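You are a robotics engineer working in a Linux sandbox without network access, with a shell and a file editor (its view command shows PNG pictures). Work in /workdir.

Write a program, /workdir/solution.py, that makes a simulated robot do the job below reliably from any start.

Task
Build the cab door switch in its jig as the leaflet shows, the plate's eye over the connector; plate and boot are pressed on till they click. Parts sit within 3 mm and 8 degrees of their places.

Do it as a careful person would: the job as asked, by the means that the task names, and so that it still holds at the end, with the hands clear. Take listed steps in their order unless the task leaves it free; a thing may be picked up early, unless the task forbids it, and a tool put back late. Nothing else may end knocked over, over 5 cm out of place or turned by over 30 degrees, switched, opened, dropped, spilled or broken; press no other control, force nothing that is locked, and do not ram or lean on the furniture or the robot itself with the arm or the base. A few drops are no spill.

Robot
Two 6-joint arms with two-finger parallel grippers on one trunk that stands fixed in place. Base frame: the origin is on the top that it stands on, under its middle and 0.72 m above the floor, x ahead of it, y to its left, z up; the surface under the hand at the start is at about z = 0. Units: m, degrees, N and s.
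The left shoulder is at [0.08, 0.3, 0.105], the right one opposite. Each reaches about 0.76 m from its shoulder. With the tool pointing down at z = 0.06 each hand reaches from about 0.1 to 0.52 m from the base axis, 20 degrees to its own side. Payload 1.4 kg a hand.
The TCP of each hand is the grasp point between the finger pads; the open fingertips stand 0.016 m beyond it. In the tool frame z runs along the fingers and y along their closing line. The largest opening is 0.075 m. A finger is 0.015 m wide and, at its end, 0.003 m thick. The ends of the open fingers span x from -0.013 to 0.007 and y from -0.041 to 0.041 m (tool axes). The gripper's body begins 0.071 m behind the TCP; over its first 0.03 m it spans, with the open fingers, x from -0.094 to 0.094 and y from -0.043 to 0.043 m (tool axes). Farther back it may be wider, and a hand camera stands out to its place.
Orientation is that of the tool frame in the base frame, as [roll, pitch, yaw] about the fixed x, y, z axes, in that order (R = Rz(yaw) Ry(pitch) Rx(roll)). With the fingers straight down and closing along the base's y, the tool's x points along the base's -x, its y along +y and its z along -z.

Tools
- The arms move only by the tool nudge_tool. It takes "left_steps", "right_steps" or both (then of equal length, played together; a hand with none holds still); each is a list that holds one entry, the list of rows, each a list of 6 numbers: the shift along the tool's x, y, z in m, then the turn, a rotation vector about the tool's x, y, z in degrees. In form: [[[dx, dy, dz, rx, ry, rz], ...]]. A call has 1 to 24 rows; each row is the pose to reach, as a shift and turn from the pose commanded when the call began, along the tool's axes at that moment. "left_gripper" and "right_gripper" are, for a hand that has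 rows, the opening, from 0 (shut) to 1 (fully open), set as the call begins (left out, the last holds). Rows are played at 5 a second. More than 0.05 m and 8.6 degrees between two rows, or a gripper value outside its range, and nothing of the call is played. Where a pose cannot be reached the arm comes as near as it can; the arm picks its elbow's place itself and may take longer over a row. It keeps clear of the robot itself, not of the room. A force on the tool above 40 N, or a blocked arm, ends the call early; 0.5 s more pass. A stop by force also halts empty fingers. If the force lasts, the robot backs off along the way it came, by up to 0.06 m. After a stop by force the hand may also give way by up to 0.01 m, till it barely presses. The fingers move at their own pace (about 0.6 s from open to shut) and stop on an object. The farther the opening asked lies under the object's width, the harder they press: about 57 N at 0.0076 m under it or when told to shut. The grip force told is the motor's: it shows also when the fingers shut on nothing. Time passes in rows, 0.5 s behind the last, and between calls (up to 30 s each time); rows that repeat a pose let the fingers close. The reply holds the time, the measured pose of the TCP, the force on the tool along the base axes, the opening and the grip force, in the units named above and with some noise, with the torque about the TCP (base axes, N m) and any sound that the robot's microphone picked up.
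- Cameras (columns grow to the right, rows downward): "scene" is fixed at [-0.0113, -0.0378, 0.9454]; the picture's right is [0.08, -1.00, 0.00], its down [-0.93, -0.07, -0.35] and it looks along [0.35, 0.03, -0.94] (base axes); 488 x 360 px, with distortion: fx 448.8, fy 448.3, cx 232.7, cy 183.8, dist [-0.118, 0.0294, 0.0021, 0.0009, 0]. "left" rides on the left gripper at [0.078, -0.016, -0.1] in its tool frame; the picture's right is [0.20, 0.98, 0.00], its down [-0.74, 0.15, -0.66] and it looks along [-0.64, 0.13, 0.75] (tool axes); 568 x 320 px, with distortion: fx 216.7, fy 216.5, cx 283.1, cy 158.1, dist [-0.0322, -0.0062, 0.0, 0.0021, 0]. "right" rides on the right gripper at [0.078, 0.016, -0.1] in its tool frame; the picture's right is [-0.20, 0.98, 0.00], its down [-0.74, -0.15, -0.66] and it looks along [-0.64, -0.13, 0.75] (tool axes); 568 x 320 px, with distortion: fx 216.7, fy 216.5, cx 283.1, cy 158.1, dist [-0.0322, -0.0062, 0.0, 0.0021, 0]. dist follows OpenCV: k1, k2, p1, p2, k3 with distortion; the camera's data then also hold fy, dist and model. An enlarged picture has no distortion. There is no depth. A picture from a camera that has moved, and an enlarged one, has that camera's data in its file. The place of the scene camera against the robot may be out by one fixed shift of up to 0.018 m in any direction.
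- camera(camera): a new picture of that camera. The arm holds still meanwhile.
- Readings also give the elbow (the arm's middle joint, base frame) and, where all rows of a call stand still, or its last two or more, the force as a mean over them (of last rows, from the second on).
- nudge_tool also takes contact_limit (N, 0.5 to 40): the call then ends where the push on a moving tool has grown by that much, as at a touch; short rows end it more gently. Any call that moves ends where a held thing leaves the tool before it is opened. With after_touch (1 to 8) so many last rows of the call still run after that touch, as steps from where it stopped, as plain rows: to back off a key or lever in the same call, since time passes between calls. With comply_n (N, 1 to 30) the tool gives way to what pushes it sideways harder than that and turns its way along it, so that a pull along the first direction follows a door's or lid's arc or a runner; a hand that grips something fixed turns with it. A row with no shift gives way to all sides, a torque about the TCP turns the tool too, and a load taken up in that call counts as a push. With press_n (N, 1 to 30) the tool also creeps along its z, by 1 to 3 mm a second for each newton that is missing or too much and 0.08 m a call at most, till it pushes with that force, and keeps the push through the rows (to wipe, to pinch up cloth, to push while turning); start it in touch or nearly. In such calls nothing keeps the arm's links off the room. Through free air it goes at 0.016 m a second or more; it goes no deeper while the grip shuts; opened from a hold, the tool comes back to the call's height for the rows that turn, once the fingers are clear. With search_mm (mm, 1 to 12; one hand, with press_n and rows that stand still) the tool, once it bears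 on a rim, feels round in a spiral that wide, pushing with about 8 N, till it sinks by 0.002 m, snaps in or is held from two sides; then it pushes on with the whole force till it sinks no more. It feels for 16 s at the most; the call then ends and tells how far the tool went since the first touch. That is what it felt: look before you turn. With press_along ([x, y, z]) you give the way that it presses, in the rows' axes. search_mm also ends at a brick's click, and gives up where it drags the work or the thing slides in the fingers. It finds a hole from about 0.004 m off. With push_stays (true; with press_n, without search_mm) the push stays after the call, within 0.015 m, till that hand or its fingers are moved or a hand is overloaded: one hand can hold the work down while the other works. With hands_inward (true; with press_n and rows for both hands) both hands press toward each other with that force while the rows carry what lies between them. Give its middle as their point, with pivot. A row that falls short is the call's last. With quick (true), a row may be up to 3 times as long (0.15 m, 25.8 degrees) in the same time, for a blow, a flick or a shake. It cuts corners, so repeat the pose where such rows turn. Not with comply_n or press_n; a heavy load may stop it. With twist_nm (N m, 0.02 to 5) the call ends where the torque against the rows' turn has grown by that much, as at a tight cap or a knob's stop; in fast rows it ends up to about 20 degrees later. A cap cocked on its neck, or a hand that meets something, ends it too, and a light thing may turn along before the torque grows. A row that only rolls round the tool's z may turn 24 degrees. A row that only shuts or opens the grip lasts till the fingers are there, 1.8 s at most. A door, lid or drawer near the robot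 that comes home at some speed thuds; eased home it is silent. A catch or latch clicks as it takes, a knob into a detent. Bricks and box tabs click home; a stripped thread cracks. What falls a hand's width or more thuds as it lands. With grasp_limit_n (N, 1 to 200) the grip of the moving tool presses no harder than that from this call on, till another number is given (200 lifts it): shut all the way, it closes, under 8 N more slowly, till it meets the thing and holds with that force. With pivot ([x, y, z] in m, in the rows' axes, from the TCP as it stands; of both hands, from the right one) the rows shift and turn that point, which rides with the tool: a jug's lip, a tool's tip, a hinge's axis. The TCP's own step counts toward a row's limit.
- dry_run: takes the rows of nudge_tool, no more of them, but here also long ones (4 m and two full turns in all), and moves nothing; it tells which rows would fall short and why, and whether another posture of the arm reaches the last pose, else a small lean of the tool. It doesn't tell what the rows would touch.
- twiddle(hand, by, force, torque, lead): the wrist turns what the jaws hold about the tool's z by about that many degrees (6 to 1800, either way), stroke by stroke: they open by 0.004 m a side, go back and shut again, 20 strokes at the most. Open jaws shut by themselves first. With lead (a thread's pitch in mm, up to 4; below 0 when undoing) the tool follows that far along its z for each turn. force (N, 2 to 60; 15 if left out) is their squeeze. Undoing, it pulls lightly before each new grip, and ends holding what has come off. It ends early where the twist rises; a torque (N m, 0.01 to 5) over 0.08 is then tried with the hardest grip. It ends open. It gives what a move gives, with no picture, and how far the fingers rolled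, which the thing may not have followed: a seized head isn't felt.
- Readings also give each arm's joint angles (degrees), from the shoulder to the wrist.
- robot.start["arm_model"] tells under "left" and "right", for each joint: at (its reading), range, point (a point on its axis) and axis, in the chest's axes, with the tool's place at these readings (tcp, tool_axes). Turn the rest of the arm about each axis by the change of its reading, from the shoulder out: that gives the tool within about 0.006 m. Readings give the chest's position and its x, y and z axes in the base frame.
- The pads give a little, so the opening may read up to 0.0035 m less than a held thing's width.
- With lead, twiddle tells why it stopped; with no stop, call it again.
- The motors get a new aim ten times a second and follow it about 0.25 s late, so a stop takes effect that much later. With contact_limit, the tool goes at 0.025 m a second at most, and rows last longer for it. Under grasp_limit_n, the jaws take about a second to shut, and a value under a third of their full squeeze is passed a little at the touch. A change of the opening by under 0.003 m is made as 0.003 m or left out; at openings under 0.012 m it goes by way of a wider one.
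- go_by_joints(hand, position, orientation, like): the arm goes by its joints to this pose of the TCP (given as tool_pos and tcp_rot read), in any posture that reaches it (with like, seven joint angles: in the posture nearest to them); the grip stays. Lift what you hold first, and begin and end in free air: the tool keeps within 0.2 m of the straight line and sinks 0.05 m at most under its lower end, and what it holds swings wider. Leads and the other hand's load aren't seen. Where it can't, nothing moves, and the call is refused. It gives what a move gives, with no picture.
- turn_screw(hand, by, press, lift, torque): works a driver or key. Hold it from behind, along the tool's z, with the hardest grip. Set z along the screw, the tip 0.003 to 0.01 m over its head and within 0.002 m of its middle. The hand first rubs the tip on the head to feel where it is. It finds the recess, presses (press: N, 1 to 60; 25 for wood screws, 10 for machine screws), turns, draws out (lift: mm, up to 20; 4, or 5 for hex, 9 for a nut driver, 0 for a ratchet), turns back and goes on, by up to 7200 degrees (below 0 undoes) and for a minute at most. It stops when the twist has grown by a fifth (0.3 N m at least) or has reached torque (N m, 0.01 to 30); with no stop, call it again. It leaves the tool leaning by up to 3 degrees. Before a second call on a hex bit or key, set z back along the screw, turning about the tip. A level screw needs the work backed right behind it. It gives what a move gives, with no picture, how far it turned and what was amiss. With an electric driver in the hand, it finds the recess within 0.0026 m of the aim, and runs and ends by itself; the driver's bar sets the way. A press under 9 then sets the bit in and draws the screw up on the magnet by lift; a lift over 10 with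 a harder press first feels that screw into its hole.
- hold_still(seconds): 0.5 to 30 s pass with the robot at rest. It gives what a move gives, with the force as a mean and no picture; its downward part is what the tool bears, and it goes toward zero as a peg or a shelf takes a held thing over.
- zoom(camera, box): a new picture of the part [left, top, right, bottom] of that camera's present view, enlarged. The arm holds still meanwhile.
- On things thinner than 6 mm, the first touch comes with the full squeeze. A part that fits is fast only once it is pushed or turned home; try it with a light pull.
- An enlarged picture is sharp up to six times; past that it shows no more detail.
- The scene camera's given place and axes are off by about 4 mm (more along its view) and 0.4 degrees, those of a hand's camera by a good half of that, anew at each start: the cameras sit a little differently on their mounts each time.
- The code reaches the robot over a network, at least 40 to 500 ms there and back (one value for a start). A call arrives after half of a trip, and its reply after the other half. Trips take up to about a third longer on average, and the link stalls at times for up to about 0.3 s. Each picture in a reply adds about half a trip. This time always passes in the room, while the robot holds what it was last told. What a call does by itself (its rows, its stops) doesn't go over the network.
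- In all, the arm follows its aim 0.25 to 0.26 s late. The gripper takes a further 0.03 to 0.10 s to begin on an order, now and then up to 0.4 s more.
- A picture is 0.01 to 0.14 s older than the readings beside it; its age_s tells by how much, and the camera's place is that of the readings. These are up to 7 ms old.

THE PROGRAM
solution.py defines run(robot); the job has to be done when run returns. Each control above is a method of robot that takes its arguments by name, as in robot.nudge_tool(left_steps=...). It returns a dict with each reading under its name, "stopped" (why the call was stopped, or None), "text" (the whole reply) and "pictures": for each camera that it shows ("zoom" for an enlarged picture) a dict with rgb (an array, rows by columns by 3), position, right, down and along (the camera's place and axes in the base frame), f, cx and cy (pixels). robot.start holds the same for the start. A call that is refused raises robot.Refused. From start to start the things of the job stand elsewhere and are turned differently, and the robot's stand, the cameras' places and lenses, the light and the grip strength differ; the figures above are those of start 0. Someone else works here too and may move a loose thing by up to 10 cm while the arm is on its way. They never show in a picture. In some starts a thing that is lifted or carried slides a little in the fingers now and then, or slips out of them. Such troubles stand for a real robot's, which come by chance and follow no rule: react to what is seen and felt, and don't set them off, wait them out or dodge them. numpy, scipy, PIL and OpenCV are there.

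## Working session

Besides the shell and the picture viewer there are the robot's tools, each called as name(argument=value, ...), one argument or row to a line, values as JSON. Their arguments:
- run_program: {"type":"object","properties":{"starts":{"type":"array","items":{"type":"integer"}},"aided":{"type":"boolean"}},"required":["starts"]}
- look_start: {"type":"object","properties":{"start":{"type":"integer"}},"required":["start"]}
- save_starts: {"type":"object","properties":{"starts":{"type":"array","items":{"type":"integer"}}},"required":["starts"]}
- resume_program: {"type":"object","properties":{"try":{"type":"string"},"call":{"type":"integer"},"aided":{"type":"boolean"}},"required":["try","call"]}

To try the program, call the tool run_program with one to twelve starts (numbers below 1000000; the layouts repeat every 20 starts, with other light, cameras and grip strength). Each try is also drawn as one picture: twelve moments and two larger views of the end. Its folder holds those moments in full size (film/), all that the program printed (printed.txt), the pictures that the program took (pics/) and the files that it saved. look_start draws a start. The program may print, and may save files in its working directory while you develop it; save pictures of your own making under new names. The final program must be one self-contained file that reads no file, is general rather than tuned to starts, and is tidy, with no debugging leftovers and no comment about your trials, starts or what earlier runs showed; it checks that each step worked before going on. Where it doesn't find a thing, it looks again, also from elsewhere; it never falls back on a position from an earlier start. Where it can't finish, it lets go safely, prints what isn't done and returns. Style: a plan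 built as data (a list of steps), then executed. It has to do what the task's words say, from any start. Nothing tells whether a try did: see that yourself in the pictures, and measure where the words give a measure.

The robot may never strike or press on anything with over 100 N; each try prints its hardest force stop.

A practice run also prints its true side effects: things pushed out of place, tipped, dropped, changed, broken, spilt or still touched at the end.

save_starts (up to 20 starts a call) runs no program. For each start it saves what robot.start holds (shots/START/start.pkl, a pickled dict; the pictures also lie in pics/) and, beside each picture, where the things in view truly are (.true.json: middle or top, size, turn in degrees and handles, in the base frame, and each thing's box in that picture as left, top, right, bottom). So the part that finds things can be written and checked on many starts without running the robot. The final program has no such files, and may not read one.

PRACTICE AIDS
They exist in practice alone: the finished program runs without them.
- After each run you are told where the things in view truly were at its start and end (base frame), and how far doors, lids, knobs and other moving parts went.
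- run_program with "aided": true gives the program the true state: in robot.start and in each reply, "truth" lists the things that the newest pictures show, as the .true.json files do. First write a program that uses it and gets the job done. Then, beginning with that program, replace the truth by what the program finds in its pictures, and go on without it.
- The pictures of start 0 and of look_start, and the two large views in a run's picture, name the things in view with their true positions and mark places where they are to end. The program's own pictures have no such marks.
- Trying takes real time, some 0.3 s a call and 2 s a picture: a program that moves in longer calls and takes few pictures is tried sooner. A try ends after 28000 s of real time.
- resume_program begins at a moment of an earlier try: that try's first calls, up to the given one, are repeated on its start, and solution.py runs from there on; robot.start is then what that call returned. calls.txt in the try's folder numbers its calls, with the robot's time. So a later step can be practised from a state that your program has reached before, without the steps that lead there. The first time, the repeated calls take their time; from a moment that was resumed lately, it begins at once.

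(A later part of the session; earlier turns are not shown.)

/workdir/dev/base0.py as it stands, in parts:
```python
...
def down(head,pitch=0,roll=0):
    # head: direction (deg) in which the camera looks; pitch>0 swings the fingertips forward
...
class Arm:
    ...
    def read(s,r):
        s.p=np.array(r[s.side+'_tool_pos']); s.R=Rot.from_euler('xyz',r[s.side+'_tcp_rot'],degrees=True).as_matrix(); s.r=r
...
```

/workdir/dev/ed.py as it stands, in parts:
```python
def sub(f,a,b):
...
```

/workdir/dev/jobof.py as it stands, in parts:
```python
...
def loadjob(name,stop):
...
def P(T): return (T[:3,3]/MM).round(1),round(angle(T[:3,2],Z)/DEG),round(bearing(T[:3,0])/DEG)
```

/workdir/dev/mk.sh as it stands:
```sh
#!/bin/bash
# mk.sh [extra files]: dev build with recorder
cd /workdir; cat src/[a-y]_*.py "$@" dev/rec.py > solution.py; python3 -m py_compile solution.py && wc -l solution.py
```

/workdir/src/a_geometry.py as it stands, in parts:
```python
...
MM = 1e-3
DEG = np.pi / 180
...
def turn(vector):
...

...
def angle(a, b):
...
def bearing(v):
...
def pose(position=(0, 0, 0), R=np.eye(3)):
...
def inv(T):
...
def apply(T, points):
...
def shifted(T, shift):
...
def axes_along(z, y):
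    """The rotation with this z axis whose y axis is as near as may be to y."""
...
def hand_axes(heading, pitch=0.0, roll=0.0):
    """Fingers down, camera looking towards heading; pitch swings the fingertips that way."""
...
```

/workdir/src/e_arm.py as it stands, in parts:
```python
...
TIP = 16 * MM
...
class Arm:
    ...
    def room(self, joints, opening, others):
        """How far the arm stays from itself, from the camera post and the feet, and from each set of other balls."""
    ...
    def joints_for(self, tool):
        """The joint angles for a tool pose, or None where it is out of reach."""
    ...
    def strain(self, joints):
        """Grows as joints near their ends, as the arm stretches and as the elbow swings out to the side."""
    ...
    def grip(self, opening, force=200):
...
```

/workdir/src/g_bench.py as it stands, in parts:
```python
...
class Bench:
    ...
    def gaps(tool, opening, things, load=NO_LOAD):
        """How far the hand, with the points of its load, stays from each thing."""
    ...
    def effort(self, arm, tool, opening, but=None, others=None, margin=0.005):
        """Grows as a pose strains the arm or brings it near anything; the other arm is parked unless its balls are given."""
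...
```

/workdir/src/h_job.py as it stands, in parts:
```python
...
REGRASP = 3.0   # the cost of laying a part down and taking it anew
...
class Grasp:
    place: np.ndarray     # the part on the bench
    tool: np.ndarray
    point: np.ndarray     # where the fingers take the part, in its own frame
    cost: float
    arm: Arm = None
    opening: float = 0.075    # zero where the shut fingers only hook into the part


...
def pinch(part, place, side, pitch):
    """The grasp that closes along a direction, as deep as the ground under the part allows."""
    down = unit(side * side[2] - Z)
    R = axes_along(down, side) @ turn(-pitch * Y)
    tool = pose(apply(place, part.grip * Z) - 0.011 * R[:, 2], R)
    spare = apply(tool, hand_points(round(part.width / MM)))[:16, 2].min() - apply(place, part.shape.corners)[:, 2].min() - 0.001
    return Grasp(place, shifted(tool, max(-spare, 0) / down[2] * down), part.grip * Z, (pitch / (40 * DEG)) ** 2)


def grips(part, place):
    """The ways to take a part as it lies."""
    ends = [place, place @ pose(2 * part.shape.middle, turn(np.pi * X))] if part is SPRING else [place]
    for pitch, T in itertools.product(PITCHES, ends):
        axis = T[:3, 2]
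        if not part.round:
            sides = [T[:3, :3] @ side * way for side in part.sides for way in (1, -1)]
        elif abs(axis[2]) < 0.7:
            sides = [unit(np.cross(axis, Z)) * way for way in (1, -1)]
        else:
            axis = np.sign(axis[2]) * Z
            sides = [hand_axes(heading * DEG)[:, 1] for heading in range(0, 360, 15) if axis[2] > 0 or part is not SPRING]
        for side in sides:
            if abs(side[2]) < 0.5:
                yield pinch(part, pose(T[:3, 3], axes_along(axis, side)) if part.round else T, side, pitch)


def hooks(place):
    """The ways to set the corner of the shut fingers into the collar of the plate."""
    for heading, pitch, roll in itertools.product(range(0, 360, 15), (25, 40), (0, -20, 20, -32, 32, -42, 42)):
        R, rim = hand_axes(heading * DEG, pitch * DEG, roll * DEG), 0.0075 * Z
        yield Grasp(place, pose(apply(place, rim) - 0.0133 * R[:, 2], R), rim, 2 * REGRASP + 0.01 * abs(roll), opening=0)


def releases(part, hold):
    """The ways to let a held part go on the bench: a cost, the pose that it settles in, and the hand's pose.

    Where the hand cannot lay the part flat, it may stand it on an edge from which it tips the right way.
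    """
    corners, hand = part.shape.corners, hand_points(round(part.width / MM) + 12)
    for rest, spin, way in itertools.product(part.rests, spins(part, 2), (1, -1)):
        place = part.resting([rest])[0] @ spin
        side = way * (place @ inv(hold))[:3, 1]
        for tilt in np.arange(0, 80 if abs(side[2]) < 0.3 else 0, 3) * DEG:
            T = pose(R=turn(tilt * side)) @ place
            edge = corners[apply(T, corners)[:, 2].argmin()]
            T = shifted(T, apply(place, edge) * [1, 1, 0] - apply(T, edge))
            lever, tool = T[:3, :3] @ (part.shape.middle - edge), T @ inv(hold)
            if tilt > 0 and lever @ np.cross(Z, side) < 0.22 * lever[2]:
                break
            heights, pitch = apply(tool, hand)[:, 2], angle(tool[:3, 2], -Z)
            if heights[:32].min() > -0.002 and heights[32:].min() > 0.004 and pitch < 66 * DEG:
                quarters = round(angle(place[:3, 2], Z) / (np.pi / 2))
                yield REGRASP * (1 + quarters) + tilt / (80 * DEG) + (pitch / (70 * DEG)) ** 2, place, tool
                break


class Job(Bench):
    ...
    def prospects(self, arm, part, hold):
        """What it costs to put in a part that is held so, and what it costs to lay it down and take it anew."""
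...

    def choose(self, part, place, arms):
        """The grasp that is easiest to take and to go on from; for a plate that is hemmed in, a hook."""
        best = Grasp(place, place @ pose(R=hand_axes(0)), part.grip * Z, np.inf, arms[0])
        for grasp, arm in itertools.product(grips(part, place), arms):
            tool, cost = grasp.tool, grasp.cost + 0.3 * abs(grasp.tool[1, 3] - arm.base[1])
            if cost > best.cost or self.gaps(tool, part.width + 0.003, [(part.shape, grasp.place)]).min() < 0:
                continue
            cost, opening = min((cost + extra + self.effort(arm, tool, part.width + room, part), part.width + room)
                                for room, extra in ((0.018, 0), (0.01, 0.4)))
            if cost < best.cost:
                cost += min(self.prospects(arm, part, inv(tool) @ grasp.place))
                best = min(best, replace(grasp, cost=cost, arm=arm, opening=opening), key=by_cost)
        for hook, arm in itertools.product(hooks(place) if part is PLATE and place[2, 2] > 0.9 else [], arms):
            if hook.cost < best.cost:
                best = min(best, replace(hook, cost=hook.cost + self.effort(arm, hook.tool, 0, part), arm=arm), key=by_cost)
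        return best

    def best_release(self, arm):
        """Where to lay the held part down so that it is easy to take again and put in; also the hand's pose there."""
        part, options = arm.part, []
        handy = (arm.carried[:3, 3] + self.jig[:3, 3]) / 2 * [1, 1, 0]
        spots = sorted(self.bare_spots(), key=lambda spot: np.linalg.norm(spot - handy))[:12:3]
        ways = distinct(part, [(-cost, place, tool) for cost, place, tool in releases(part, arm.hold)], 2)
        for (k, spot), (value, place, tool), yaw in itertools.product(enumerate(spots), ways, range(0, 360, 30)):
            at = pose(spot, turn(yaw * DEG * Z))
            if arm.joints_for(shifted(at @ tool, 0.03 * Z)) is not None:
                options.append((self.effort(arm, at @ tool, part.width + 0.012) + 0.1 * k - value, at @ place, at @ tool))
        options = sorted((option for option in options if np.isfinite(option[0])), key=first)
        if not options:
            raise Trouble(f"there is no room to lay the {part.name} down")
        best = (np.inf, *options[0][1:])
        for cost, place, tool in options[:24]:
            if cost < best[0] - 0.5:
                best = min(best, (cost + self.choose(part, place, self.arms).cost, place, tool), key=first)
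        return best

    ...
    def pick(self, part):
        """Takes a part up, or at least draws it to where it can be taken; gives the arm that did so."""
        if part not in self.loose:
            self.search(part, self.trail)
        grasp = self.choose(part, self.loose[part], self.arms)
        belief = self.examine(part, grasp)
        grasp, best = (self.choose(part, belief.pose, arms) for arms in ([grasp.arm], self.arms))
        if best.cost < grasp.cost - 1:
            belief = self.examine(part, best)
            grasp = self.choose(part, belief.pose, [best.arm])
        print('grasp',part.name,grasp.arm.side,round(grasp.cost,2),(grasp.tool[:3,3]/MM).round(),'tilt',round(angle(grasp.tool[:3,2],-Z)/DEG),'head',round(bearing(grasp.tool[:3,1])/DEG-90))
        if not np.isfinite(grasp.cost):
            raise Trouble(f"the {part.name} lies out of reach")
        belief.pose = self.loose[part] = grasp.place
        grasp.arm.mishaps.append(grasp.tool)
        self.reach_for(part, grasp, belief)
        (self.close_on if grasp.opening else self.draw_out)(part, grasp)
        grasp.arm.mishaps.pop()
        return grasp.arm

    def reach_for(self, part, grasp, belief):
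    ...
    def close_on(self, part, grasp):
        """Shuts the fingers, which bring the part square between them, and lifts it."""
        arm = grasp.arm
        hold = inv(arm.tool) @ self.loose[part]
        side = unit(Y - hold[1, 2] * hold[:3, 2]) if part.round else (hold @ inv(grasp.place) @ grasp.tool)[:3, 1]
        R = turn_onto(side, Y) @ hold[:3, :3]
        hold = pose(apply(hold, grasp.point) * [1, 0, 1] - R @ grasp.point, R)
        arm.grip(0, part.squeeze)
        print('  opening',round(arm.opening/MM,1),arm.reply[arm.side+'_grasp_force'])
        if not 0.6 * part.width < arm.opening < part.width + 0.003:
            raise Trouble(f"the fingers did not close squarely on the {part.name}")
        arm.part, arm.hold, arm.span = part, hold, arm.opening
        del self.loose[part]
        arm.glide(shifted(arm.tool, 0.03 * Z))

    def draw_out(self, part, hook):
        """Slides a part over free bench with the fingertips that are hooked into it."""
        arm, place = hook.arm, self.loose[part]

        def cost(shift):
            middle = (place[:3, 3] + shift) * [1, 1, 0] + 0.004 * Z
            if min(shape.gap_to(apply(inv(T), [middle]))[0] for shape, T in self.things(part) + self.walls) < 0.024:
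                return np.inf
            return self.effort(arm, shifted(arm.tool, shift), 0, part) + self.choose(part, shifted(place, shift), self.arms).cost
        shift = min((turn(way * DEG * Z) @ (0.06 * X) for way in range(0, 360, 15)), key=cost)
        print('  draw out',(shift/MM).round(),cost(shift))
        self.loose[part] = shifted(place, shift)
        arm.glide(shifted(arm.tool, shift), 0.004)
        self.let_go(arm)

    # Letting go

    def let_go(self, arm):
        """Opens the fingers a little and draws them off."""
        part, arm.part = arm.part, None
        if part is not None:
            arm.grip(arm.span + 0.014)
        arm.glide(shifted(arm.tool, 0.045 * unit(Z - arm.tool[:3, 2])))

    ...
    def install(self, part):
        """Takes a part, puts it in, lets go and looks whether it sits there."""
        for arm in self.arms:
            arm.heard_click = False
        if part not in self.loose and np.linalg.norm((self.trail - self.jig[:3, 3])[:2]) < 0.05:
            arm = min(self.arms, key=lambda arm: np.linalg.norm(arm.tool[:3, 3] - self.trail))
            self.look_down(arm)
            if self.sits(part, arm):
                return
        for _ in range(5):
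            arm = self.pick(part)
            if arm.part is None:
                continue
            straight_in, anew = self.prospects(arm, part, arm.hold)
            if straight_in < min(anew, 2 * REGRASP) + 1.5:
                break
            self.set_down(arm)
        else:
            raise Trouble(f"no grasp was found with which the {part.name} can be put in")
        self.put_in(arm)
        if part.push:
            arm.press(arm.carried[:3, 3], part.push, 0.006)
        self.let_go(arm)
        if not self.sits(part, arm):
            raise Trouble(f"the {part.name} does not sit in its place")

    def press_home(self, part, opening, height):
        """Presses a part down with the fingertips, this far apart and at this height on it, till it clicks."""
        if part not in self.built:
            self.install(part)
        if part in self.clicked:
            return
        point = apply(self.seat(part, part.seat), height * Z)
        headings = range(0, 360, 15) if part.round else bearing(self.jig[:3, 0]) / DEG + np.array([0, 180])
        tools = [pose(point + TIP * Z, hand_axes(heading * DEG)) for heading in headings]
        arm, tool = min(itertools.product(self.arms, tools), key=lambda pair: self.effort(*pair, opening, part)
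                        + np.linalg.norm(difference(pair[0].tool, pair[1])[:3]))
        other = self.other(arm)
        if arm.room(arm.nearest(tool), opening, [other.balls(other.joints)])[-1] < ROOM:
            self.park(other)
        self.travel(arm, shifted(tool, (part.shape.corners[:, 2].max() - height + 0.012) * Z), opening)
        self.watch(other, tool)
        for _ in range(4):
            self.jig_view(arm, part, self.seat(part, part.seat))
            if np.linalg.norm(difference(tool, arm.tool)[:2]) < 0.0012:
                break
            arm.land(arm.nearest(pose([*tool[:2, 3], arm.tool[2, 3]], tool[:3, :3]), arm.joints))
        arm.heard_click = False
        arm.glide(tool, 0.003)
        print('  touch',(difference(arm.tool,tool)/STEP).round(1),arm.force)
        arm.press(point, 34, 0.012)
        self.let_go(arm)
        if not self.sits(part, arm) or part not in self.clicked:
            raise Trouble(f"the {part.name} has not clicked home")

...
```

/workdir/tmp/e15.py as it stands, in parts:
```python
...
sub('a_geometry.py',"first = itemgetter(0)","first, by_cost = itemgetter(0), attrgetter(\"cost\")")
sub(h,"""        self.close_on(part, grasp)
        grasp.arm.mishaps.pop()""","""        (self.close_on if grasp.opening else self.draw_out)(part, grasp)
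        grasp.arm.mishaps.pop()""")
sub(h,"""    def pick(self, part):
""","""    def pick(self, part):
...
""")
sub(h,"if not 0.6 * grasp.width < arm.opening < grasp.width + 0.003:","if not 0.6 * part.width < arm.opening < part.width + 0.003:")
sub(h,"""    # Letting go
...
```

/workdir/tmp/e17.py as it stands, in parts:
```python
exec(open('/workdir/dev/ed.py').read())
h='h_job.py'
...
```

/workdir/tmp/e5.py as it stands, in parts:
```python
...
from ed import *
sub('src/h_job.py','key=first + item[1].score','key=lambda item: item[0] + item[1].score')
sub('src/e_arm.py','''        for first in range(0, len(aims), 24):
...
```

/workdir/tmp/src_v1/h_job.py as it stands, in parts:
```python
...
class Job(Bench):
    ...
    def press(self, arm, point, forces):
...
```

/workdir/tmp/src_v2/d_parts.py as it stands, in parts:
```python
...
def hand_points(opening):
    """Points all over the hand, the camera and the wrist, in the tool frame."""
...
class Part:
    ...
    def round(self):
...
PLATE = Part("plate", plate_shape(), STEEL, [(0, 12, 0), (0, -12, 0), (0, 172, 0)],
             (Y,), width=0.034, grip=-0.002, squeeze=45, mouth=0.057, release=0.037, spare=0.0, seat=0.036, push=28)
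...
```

```bash
cd /workdir && ls runs/026_start187 | head; cat dev/hist.py; cat tmp/pp.py; python dev/hist.py 026_start187 300 1100 | head -60
```

```text
calls.txt
debug.txt
film
film.png
log.pkl
pics
printed.txt
solution.py
import sys,pickle,re,numpy as np
L=pickle.load(open(f'/workdir/runs/{sys.argv[1]}/log.pkl','rb'))
N={'brown switch housing':'H','coil spring':'S','white plunger':'P','steel switch plate':'T','black rubber boot':'B'}
last={}
lo=int(sys.argv[2]) if len(sys.argv)>2 else 0; hi=int(sys.argv[3]) if len(sys.argv)>3 else 9999
for i,e in enumerate(L):
    r=e['r']; out=[]
    for t in r.get('truth',[]):
        n=N.get(t['name'])
        if not n: continue
        v=np.r_[np.array(t['centre'])*1000,t['yaw'],t['tilt']]
        if n not in last or np.abs(v-last[n])[[0,1,2,4]].max()>1.5: out.append(f"{n} {v.round(1).tolist()}"); last[n]=v
    txt=[l for l in r.get('text','').split('\n') if re.search('sound|heard|click|thud|slip|left the|stopp|block|short|sank|felt',l,re.I)]
    if (out or txt or r.get('stopped')) and lo<=i<=hi: print(i,r.get('clock',''),e['tag'],e['kw'].get('camera',''),*out,*[t[:200] for t in txt],r.get('stopped') or '')
exec(open('/workdir/dev/fake.py').read())
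# pp.py RUN t0 t1 [cols] : the pictures taken between two clock times
L=load(sys.argv[1]); t0,t1=map(float,sys.argv[2:4]); clock=0; ims=[];names=[]
for i,e in enumerate(L):
    clock=e['r'].get('clock',clock)
    if e['tag']=='zoom' and t0<=clock<=t1: ims.append(pic(e)['rgb'][:,:,::-1]); names.append(f"{i} {e['kw']['camera']} {clock}")
step=max(1,-(-len(ims)//12)); print(len(ims))
cv2.imwrite('/workdir/tmp/a.png',tile(ims[::step],3,names[::step]))
311  dry_run  left hand would fall short: row 10 (row 10: the arm would meet the robot's body; short by 0.01 m and 1.0 degrees; no clear posture reaches the last pose from here) 
331 714.9 nudge_tool  T [172.0, 230.0, 10.0, -149.0, 3.0] 
332 717.4 nudge_tool  T [174.0, 230.0, 6.0, -152.0, 12.0] 
348 750.8 nudge_tool  T [174.0, 230.0, 6.0, -152.0, 10.0] 
350 752.3 nudge_tool  T [174.0, 230.0, 8.0, -152.0, 0.0] 
352 780.8 nudge_tool  T [209.0, 228.0, 26.0, -162.0, 51.0] 
353 783.1 nudge_tool  T [183.0, 225.0, 6.0, -173.0, 12.0] 
370 822.8 nudge_tool  T [184.0, 225.0, 8.0, -174.0, 0.0] 
372 840.1 nudge_tool  T [175.0, 224.0, 6.0, -172.0, 12.0] 
405 917.6 nudge_tool  T [174.0, 226.0, 8.0, -169.0, 0.0] 
411 939.7 nudge_tool  T [223.0, 217.0, 8.0, 165.0, 0.0] 
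412 942.1 nudge_tool  T [229.0, 216.0, 8.0, 148.0, 1.0] 
430 977.7 nudge_tool  T [230.0, 215.0, 9.0, 148.0, 3.0] 
432 990.9 nudge_tool  T [269.0, 182.0, 28.0, 140.0, 54.0] 
433 993.3 nudge_tool  T [253.0, 195.0, 6.0, 139.0, 12.0] 
453 1027.8 nudge_tool  T [253.0, 197.0, 6.0, 140.0, 11.0] 
454 1029.8 nudge_tool  T [252.0, 195.0, 37.0, 140.0, 11.0] 
456 1042.1 nudge_tool  T [244.0, 114.0, 100.0, -78.0, 32.0] 
457 1047.1 nudge_tool  T [315.0, 150.0, 22.0, 1.0, 12.0] 
458 1049.5 nudge_tool  T [315.0, 152.0, 6.0, 1.0, 12.0] 
481 1091.3 nudge_tool  T [313.0, 153.0, 34.0, 1.0, 11.0] 
483 1097.5 nudge_tool  T [220.0, 54.0, 93.0, -91.0, 1.0] 
484 1099.4 nudge_tool  T [218.0, 54.0, 82.0, -90.0, 0.0] 
490 1110.6 nudge_tool  T [219.0, 51.0, 76.0, -90.0, 2.0] 
493 1113.9 nudge_tool  T [217.0, 53.0, 61.0, -90.0, 1.0] 
494 1116.1 nudge_tool  T [218.0, 51.0, 48.0, -90.0, 0.0] 
500 1123.8 nudge_tool  heard: snap 
525 1167.5 nudge_tool  B [86.0, -47.0, 11.0, -34.0, 0.0] 
526 1169.3 nudge_tool  B [86.0, -47.0, 37.0, -34.0, 1.0] 
528 1173.8 nudge_tool  B [219.0, 70.0, 94.0, -21.0, 1.0] 
534 1184.5 nudge_tool  B [219.0, 70.0, 88.0, -21.0, 2.0] 
537 1188.6 nudge_tool  B [218.0, 72.0, 72.0, -21.0, 1.0] 
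538 1190.4 nudge_tool  B [219.0, 71.0, 65.0, -21.0, 2.0] 
539 1191.5 nudge_tool  B [218.0, 71.0, 63.0, -21.0, 2.0] 
540 1192.7 nudge_tool  B [218.0, 70.0, 62.0, -21.0, 0.0] 
555 1217.8 nudge_tool  heard: snap 
```

look_start(
  start=7,
)

```text
clock: 0.0
left_tool_pos: [0.3884, 0.2206, 0.115]
left_tcp_rot: [-179.8, -0.8, 179.9]
left_contact_force: [-0.2, -0.1, 0.2]
left_moment: [-0.02, -0.01, 0.01]
left_opening: 0.075
left_grasp_force: 0.0
left_joint angles: [11.9, 25.0, 0.0, 76.4, 79.3, 89.6, 11.8]
left_elbow: [0.189, 0.2731, 0.344]
right_tool_pos: [0.3978, -0.2951, 0.1334]
right_tcp_rot: [179.4, 0.8, -179.9]
right_contact_force: [0.3, 0.1, 0.9]
right_moment: [0.01, -0.02, 0.01]
right_opening: 0.075
right_grasp_force: 0.0
right_joint angles: [0.5, 24.1, 0.0, 73.3, 81.8, 89.4, 0.4]
right_elbow: [0.1879, -0.2988, 0.346]
chest position: [-0.0, 0.0, 0.1049]
chest axes: [[1.0, 0.0, 0.0], [0.0, 1.0, 0.0], [0.0, 0.0, 1.0]]
pictures: runs/027_start7/pics/000_scene.png, runs/027_start7/pics/000_right.png, runs/027_start7/pics/000_left.png
```

View /workdir/runs/027_start7/pics/000_scene.png

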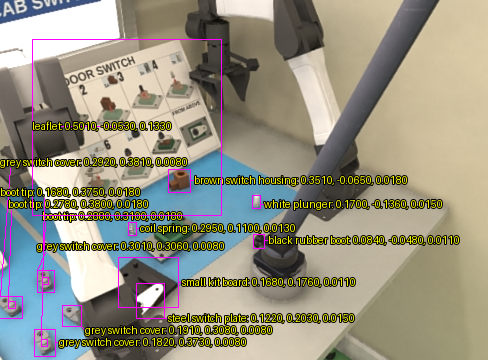

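```bash
cd /workdir && python dev/hist.py 026_start187 100 335 | grep -E " T \[" | head -40; python tmp/pp.py 026_start187 300 420
```

```text
204 395.3 nudge_tool  T [130.0, 205.0, 15.0, -107.0, 15.0] 
224 443.7 nudge_tool  T [132.0, 206.0, 15.0, -114.0, 15.0] 
244 494.1 nudge_tool  T [130.0, 207.0, 9.0, -125.0, 1.0] 
262 530.5 nudge_tool  T [130.0, 207.0, 9.0, -124.0, 3.0] 
271 543.0 nudge_tool  T [130.0, 212.0, 21.0, -134.0, 30.0] 
272 545.4 nudge_tool  T [126.0, 208.0, 9.0, -131.0, 1.0] 
331 714.9 nudge_tool  T [172.0, 230.0, 10.0, -149.0, 3.0] 
332 717.4 nudge_tool  T [174.0, 230.0, 6.0, -152.0, 12.0] 
13
```

View /workdir/tmp/a.png

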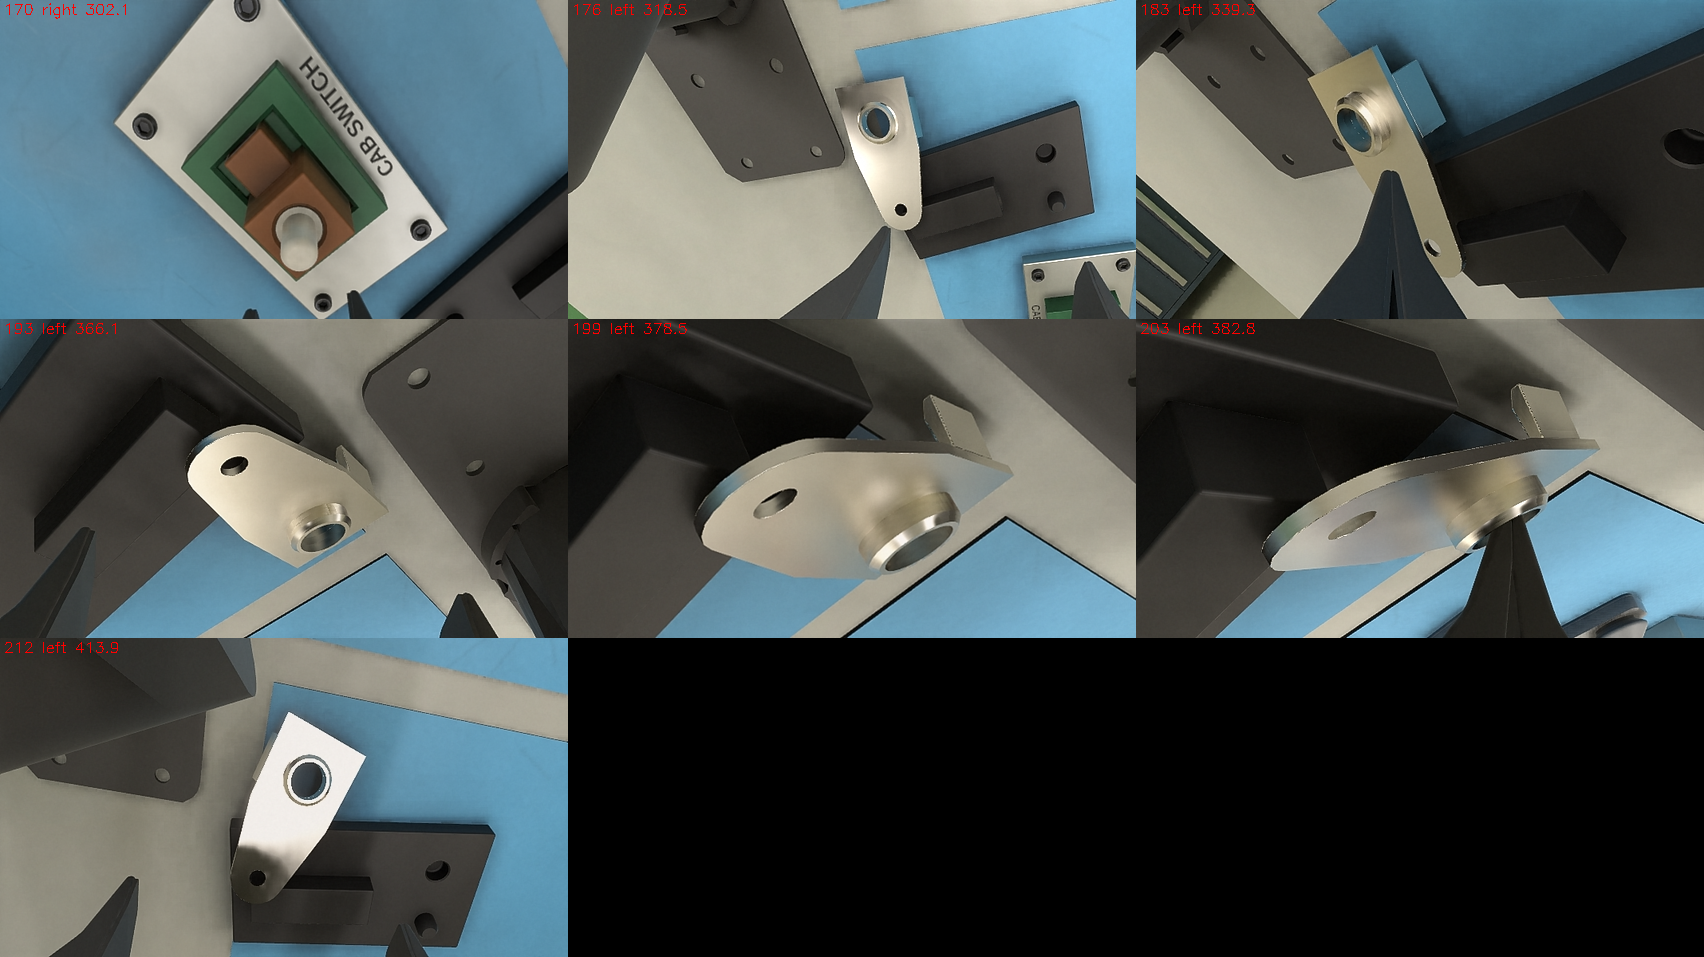

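```bash
cd /workdir && cat dev/jobof.py tmp/r2.py; cat src/a_geometry.py | sed -n 1,98p | grep -n "def \|^[A-Z]" ; ls tmp/*.pkl
```

```text
exec(open('/workdir/dev/fake.py').read())
def loadjob(name,stop):
    job=pickle.load(open(f'/workdir/tmp/job_{name}_{stop}.pkl','rb'))
    P={p.name:p for p in PARTS}
    job.loose={P[p.name]:T for p,T in job.loose.items()}; job.built={P[p.name]:T for p,T in job.built.items()}
    job.clicked={P[p.name] for p in job.clicked}; job.known_prospects={}
    job.walls[0]=(TRUNK,np.eye(4))
    return job
def setarm(job,L,i):
    for a in job.arms:
        for e in L[i::-1]:
            if a.side+'_tool_pos' in e['r']: a.take(e['r']); a.aim=a.joints; break
def viewat(job,L,i):
    setarm(job,L,i); arm=job.arms[L[i]['kw']['camera']=='left']
    v=View(pic(L[i]),arm.tool@arm.mount); v.blockers=[arm.blocker()]
    return arm,v
def P(T): return (T[:3,3]/MM).round(1),round(angle(T[:3,2],Z)/DEG),round(bearing(T[:3,0])/DEG)
exec(open('/workdir/dev/fake.py').read())
name=sys.argv[1]; stop=int(sys.argv[2])
import io,contextlib
r=Replay(name); r.L=r.L[:stop+1]
J=[]
_init=Job.__init__
def init(s,robot): _init(s,robot); J.append(s)
Job.__init__=init
buf=io.StringIO()
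try:
    with contextlib.redirect_stdout(buf): run(r)
except End as e: print(e)
job=J[0]
print(buf.getvalue()[-1500:])
def strip(job):
    for a in job.arms: a.robot=None; a.reply={k:v for k,v in a.reply.items() if k!='pictures'}
strip(job)
pickle.dump(job,open(f'/workdir/tmp/job_{name}_{stop}.pkl','wb'))
15:MM = 1e-3
16:DEG = np.pi / 180
17:STEP = np.repeat([MM, DEG], 3)
18:X, Y, Z = np.eye(3)
24:def unit(v):
28:def turn(vector):
32:def turn_vector(R):
36:def turn_onto(a, b):
44:def angle(a, b):
48:def bearing(v):
52:def wrap(a):
56:def pose(position=(0, 0, 0), R=np.eye(3)):
62:def inv(T):
66:def apply(T, points):
70:def shifted(T, shift):
74:def moved(T, step):
79:def difference(A, B):
84:def with_spin(T, like):
89:def axes_along(z, y):
95:def hand_axes(heading, pitch=0.0, roll=0.0):
tmp/cal2_017_start120.pkl
tmp/cal2_017_start121.pkl
tmp/cal2_017_start123.pkl
tmp/cal2_017_start124.pkl
tmp/cal2_017_start125.pkl
tmp/cal2_017_start126.pkl
tmp/cal2_017_start127.pkl
tmp/cal2_017_start131.pkl
tmp/cal2_017_start135.pkl
tmp/cal2_020_start127.pkl
tmp/cal2_020_start133.pkl
tmp/cal2_020_start134.pkl
tmp/cal2_020_start139.pkl
tmp/cal3_013_start12.pkl
tmp/cal3_016_start102.pkl
tmp/cal3_016_start104.pkl
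tmp/cal3_016_start110.pkl
tmp/cal3_016_start116.pkl
tmp/cal3_017_start120.pkl
tmp/cal3_017_start121.pkl
tmp/cal3_017_start123.pkl
tmp/cal3_017_start124.pkl
tmp/cal3_017_start125.pkl
tmp/cal3_017_start126.pkl
tmp/cal3_017_start131.pkl
tmp/cal3_017_start135.pkl
tmp/cal3_020_start127.pkl
tmp/cal3_020_start133.pkl
tmp/cal3_020_start134.pkl
tmp/cal3_020_start139.pkl
tmp/cal_013_start0.pkl
tmp/cal_013_start12.pkl
tmp/cal_014_start101.pkl
tmp/cal_014_start102.pkl
tmp/cal_014_start103.pkl
tmp/cal_014_start104.pkl
tmp/cal_014_start105.pkl
tmp/cal_014_start106.pkl
tmp/cal_014_start107.pkl
tmp/cal_014_start108.pkl
tmp/cal_014_start109.pkl
tmp/cal_014_start110.pkl
tmp/cal_015_start111.pkl
tmp/cal_015_start113.pkl
tmp/cal_015_start114.pkl
tmp/cal_015_start115.pkl
tmp/cal_015_start116.pkl
tmp/cal_015_start117.pkl
tmp/cal_015_start118.pkl
tmp/cal_015_start119.pkl
tmp/det.pkl
tmp/jig5.pkl
tmp/job_013_start12_0.pkl
tmp/job_016_start102_0.pkl
tmp/job_016_start104_0.pkl
tmp/job_016_start110_0.pkl
tmp/job_016_start116_0.pkl
tmp/job_017_start120_0.pkl
tmp/job_017_start121_0.pkl
tmp/job_017_start123_0.pkl
tmp/job_017_start124_0.pkl
tmp/job_017_start125_0.pkl
tmp/job_017_start126_0.pkl
tmp/job_017_start131_0.pkl
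tmp/job_017_start135_0.pkl
tmp/job_020_start127_0.pkl
tmp/job_020_start127_170.pkl
tmp/job_020_start133_0.pkl
tmp/job_020_start134_0.pkl
tmp/job_020_start139_0.pkl
tmp/job_021_start147_171.pkl
tmp/moves.pkl
tmp/obs.pkl
tmp/pl1.pkl
tmp/pl2.pkl
tmp/sc.pkl
```

```bash
cd /workdir && export OMP_NUM_THREADS=1 OPENBLAS_NUM_THREADS=1 && sed -n 84,98p src/a_geometry.py && cat > tmp/c1.py <<'E'
exec(open('/workdir/dev/jobof.py').read())
job=loadjob('021_start147',171)
place=job.loose[PLATE]; print(P(place))
place=pose([0.124,0.221,0.0115],place[:3,:3])
job.loose[PLATE]=place
res=[]
for arm in job.arms:
  for head in range(0,360,10):
    for pitch in (-25,-12,0,12,25,33,40,48):
      for roll in (0,-10,10,-20,20):
        R=place[:3,:3]@hand_axes(head*DEG,pitch*DEG,roll*DEG)
        tool=pose(apply(place,0.004*Z)-0.014*R[:,2],R)
        low=apply(inv(place)@tool,hand_points(18))[:16,2].min()
        tool=shifted(tool,(0.002-low)*place[:3,2])
        c=job.effort(arm,tool,0.027,PLATE)
        if c<4: res.append((round(c,2),arm.side,head,pitch,roll,round(bearing(tool[:3,1])/DEG-90),round(angle(tool[:3,2],-Z)/DEG)))
res.sort()
for r in [r for r in res if r[4]==0][:14]: print(r)
print()
for r in [r for r in res if abs(r[4])==10][:10]: print(r)
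print()
for r in res[:8]: print(r)
E
timeout 500 python tmp/c1.py
```

```text
def with_spin(T, like):
    """T turned about its own z axis so that it faces as nearly as may be as the other pose does."""
    return pose(T[:3, 3], turn_onto(like[:3, 2], T[:3, 2]) @ like[:3, :3])


def axes_along(z, y):
    """The rotation with this z axis whose y axis is as near as may be to y."""
    x = unit(np.cross(y, z))
    return np.c_[x, np.cross(unit(z), x), unit(z)]


def hand_axes(heading, pitch=0.0, roll=0.0):
    """Fingers down, camera looking towards heading; pitch swings the fingertips that way."""
    return turn(heading * Z) @ turn(-pitch * Y) @ turn(roll * X) @ np.diag([-1.0, 1, -1])

(array([119.8, 223.1,  13.7]), 15, -90)
(np.float64(3.29), 'left', 120, -25, 0, 30, 35)
(np.float64(3.34), 'left', 110, -25, 0, 20, 33)

(np.float64(0.13), 'left', 100, -25, 10, 5, 28)
(np.float64(0.38), 'left', 110, -25, 10, 15, 30)
(np.float64(0.42), 'left', 90, -25, 10, -5, 26)
(np.float64(0.98), 'left', 90, -12, 10, -3, 13)
(np.float64(1.11), 'left', 120, -25, 10, 25, 33)
(np.float64(2.04), 'left', 80, -25, 10, -15, 23)
(np.float64(2.45), 'left', 80, -12, 10, -13, 11)
(np.float64(2.54), 'left', 100, -12, 10, 7, 16)
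(np.float64(3.29), 'left', 130, -25, 10, 35, 35)

(np.float64(0.06), 'left', 100, -25, 20, 0, 28)
(np.float64(0.11), 'left', 110, -25, 20, 10, 30)
(np.float64(0.13), 'left', 100, -25, 10, 5, 28)
(np.float64(0.22), 'left', 90, -25, 20, -9, 25)
(np.float64(0.36), 'left', 120, -25, 20, 19, 33)
(np.float64(0.37), 'left', 80, -25, 20, -19, 23)
(np.float64(0.38), 'left', 110, -25, 10, 15, 30)
(np.float64(0.42), 'left', 90, -25, 10, -5, 26)
```

```bash
cd /workdir && export OMP_NUM_THREADS=1 OPENBLAS_NUM_THREADS=1 && cat > tmp/c2.py <<'E'
exec(open('/workdir/dev/jobof.py').read())
np.set_printoptions(suppress=True,linewidth=200)
job=loadjob('021_start147',171)
place=job.loose[PLATE]; print(P(place))
place=pose([0.123,0.222,0.0115],turn(-90*DEG*Z)@turn(-14*DEG*Y))
job.loose[PLATE]=place
arm=job.arms[1]
print(arm.offsets/DEG, arm.shift[:3,3]/MM, P(job.boards[0][1]))
for roll in (0,3,6):
  res=[]
  for head in range(60,160,10):
    for pitch in (-36,-33,-29,-25,-18):
        R=place[:3,:3]@hand_axes(head*DEG,pitch*DEG,roll*DEG)
        tool=pose(apply(place,0.004*Z)-0.014*R[:,2],R)
        low=apply(inv(place)@tool,hand_points(18))[:16,2].min()
        tool=shifted(tool,(0.002-low)*place[:3,2])
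        c=job.effort(arm,tool,0.026,PLATE)
        if np.isfinite(c):
          j=arm.joints_for(tool)
          res.append((round(c,2),head,pitch,(arm.room(j,0.026,[])/MM).round(),(job.gaps(tool,0.026,job.walls+job.boards)/MM).round(),round(arm.strain(j),2),(j/DEG).round()))
  res.sort(key=first)
  print(roll)
  for r in res[:6]: print(*r)
E
timeout 500 python tmp/c2.py
```

```text
(array([119.8, 223.1,  13.7]), 15, -90)
[0.59612721 0.00427262 1.23851616 3.48723676 1.59568451 1.37824964] [18.27450715 -3.11015026  2.85834593] (array([167.6, 177.8,  -0. ]), 0, 8)
0
3.56 110 -25 [  3. 200.  29.] [ 11. 115.   7.] 0.0 [ -1.  -7. 148.  60.  67.  11.]
3.6 120 -29 [  5. 210.  26.] [  7. 133.   7.] 0.0 [ -8.  -2. 148.  60.  66.  11.]
3.92 110 -29 [  2. 201.  28.] [ 12. 113.   7.] 0.0 [ -1.  -2. 146.  61.  67.   9.]
4.28 110 -33 [  1. 202.  28.] [ 12. 110.   7.] 0.0 [ -1.   4. 144.  61.  66.   7.]
4.98 100 -18 [  0. 189.  32.] [ 10. 111.   7.] 0.0 [  7. -17. 149.  60.  70.  11.]
5.01 120 -25 [  5. 209.  27.] [  2. 133.   7.] 0.0 [ -8.  -8. 150.  60.  66.  14.]
3
1.32 120 -29 [ 11. 207.  27.] [ 10. 129.   7.] 0.0 [ -5.  -2. 147.  61.  67.  14.]
1.37 110 -25 [  9. 197.  29.] [ 12. 111.   7.] 0.0 [  3.  -7. 147.  61.  69.  14.]
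1.71 110 -29 [  8. 198.  29.] [ 12. 107.   7.] 0.0 [  2.  -2. 145.  61.  68.  11.]
1.88 110 -33 [  7. 198.  28.] [ 12. 104.   7.] 0.0 [  1.   4. 144.  62.  68.   9.]
2.0 100 -18 [  7. 186.  31.] [ 12. 108.   7.] 0.0 [ 11. -17. 148.  60.  72.  15.]
2.09 120 -33 [  9. 208.  26.] [ 12. 129.   7.] 0.0 [ -6.   4. 146.  61.  66.  12.]
6
0.52 120 -33 [ 15. 205.  26.] [ 13. 124.   7.] 0.0 [ -3.   4. 145.  62.  68.  14.]
0.66 110 -29 [ 14. 194.  29.] [ 12. 102.   6.] 0.0 [  5.  -1. 144.  62.  70.  14.]
0.72 100 -36 [ 10. 186.  30.] [ 15. 101.   6.] 0.0 [ 11.   7. 140.  63.  70.   8.]
0.72 110 -33 [ 13. 195.  28.] [13. 97.  6.] 0.0 [  4.   4. 143.  62.  69.  12.]
0.79 100 -25 [ 10. 184.  31.] [15. 74.  7.] 0.0 [ 12.  -7. 144.  61.  72.  14.]
0.82 110 -25 [ 12. 193.  29.] [ 12. 106.   6.] 0.0 [  6.  -7. 146.  61.  71.  16.]
```

```bash
cd /workdir && cp -r src tmp/src_v3 && cat dev/ed.py && cat > tmp/e1.py <<'E'
exec(open('/workdir/dev/ed.py').read())
f='src/h_job.py'
sub(f,'''    cost: float
    arm: Arm = None
    opening: float = 0.075    # zero where the shut fingers only hook into the part
''','''    width: float          # of the part between the pads
    cost: float
    firm: bool = True     # whether the part may be put in with this grasp
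    arm: Arm = None
    opening: float = 0.075
''')
sub(f,'''    return Grasp(place, shifted(tool, max(-spare, 0) / down[2] * down), part.grip * Z, (pitch / (40 * DEG)) ** 2)
''','''    return Grasp(place, shifted(tool, max(-spare, 0) / down[2] * down), part.grip * Z, part.width, (pitch / (40 * DEG)) ** 2)


def collar_pinches(place):
    """The ways to lift a hemmed-in plate by its low collar, with the fingertips standing on the plate."""
    for heading, pitch, roll in itertools.product(range(0, 360, 10), (0, -12, 12, -24, 24, -32), (0, -3, 3, -6, 6)):
        R = hand_axes(heading * DEG, pitch * DEG, roll * DEG)
        tool = pose(-R @ [np.interp(pitch, (-24, 0, 24), (-0.006, 0, 0.004)), 0, TIP], R)
        tool = shifted(tool, (0.0025 - apply(tool, hand_points(21))[:16, 2].min()) * Z)
        yield Grasp(place, place @ tool, 0.004 * Z, 0.018, REGRASP + 1 + (pitch / 50) ** 2 + (roll / 6) ** 2, firm=False)
''')
sub(f,'''                yield pinch(part, pose(T[:3, 3], axes_along(axis, side)) if part.round else T, side, pitch)

''','''                yield pinch(part, pose(T[:3, 3], axes_along(axis, side)) if part.round else T, side, pitch)
    if part is PLATE and place[2, 2] > 0.8:
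        yield from collar_pinches(place)

''')
s=open(f).read()
a=s.index('def hooks(place):'); b=s.index('def releases(part, hold):'); s=s[:a]+s[b:]
a=s.index('    def draw_out(self'); b=s.index('    # Letting go'); s=s[:a]+s[b:]
a=s.index('    def choose(self'); b=s.index('    def best_release(')
s=s[:a]+'''    def choose(self, part, place, arms):
        """The grasp that is easiest to take and to go on from."""
        best = Grasp(place, place @ pose(R=hand_axes(0)), part.grip * Z, part.width, np.inf, arm=arms[0])
        for grasp, arm in itertools.product(grips(part, place), arms):
            tool, cost = grasp.tool, grasp.cost + 0.3 * abs(grasp.tool[1, 3] - arm.base[1])
            if cost > best.cost or self.gaps(tool, grasp.width + 0.003, [(part.shape, grasp.place)]).min() < 0:
                continue
            cost, opening = min((cost + extra + self.effort(arm, tool, grasp.width + room, part), grasp.width + room)
                                for room, extra in ((0.018, 0), (0.01, 0.4)))
            if cost < best.cost:
                cost += min(self.prospects(arm, part, inv(tool) @ grasp.place)) if grasp.firm else 0
                best = min(best, replace(grasp, cost=cost, arm=arm, opening=opening), key=by_cost)
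        return best

'''+s[b:]
open(f,'w').write(s)
sub(f,'''        """Takes a part up, or at least draws it to where it can be taken; gives the arm that did so."""''','''        """Takes a part up, and gives the grasp by which it did so."""''')
sub(f,'''        (self.close_on if grasp.opening else self.draw_out)(part, grasp)
        grasp.arm.mishaps.pop()
        return grasp.arm
''','''        self.close_on(part, grasp)
        grasp.arm.mishaps.pop()
        return grasp
''')
sub(f,'''        arm = grasp.arm
        hold = inv(arm.tool) @ self.loose[part]
''','''        arm = grasp.arm
        if not grasp.firm:
            arm.press(apply(self.loose[part], grasp.point), 8, 0.004)
        hold = inv(arm.tool) @ self.loose[part]
''')
sub(f,'''0.6 * part.width < arm.opening < part.width + 0.003''','''0.6 * grasp.width < arm.opening < grasp.width + 0.003''')
sub(f,'''        for _ in range(5):
            arm = self.pick(part)
            if arm.part is None:
                continue
            straight_in, anew = self.prospects(arm, part, arm.hold)
            if straight_in < min(anew, 2 * REGRASP) + 1.5:
''','''        for _ in range(4):
            grasp = self.pick(part)
            arm = grasp.arm
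            straight_in, anew = self.prospects(arm, part, arm.hold)
            if grasp.firm and straight_in < min(anew, 2 * REGRASP) + 1.5:
''')
sub(f,'''        part, arm.part = arm.part, None
        if part is not None:
            arm.grip(arm.span + 0.014)
''','''        part, arm.part = arm.part, None
        if part is not None:
            arm.grip(arm.span + 0.014)
''')
E
python tmp/e1.py && bash dev/mk.sh && export OMP_NUM_THREADS=1 OPENBLAS_NUM_THREADS=1 && cat > tmp/c3.py <<'E'
exec(open('/workdir/dev/jobof.py').read())
import time
job=loadjob('021_start147',171)
for p,yaw,t in (([0.123,0.222,0.0115],-90,14),([0.14,0.223,0.0095],-125,1),([0.108,0.187,0.016],-125,24),([0.19,0.239,0.011],-152,-12)):
    place=pose(p,turn(yaw*DEG*Z)@turn(-t*DEG*Y)); job.loose[PLATE]=place
    t0=time.time(); g=job.choose(PLATE,place,job.arms)
    print(round(g.cost,2),g.firm,g.arm.side,g.opening,P(g.tool),round(time.time()-t0,1))
E
timeout 500 python tmp/c3.py
```

```text
def sub(f,a,b):
    f='/workdir/src/'+f if '/' not in f else f
    s=open(f).read(); assert s.count(a)==1,(f,a[:60],s.count(a)); open(f,'w').write(s.replace(a,b))
def between(f,a,b,new):
    f='/workdir/src/'+f
    s=open(f).read(); assert s.count(a)==1,(f,a,s.count(a)); i=s.index(a); j=s.index(b,i) if b else len(s); open(f,'w').write(s[:i]+new+s[j:])
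2033 solution.py
6.29 False left 0.036 (array([126.3, 227.6,  30. ]), 140, -159) 17.0
4.74 False left 0.036 (array([141.3, 224. ,  29.3]), 155, 175) 13.7
6.05 False left 0.036 (array([113. , 192.8,  34.4]), 150, 168) 16.8
4.05 False left 0.036 (array([186.6, 237.2,  29.1]), 168, 79) 1.4
```

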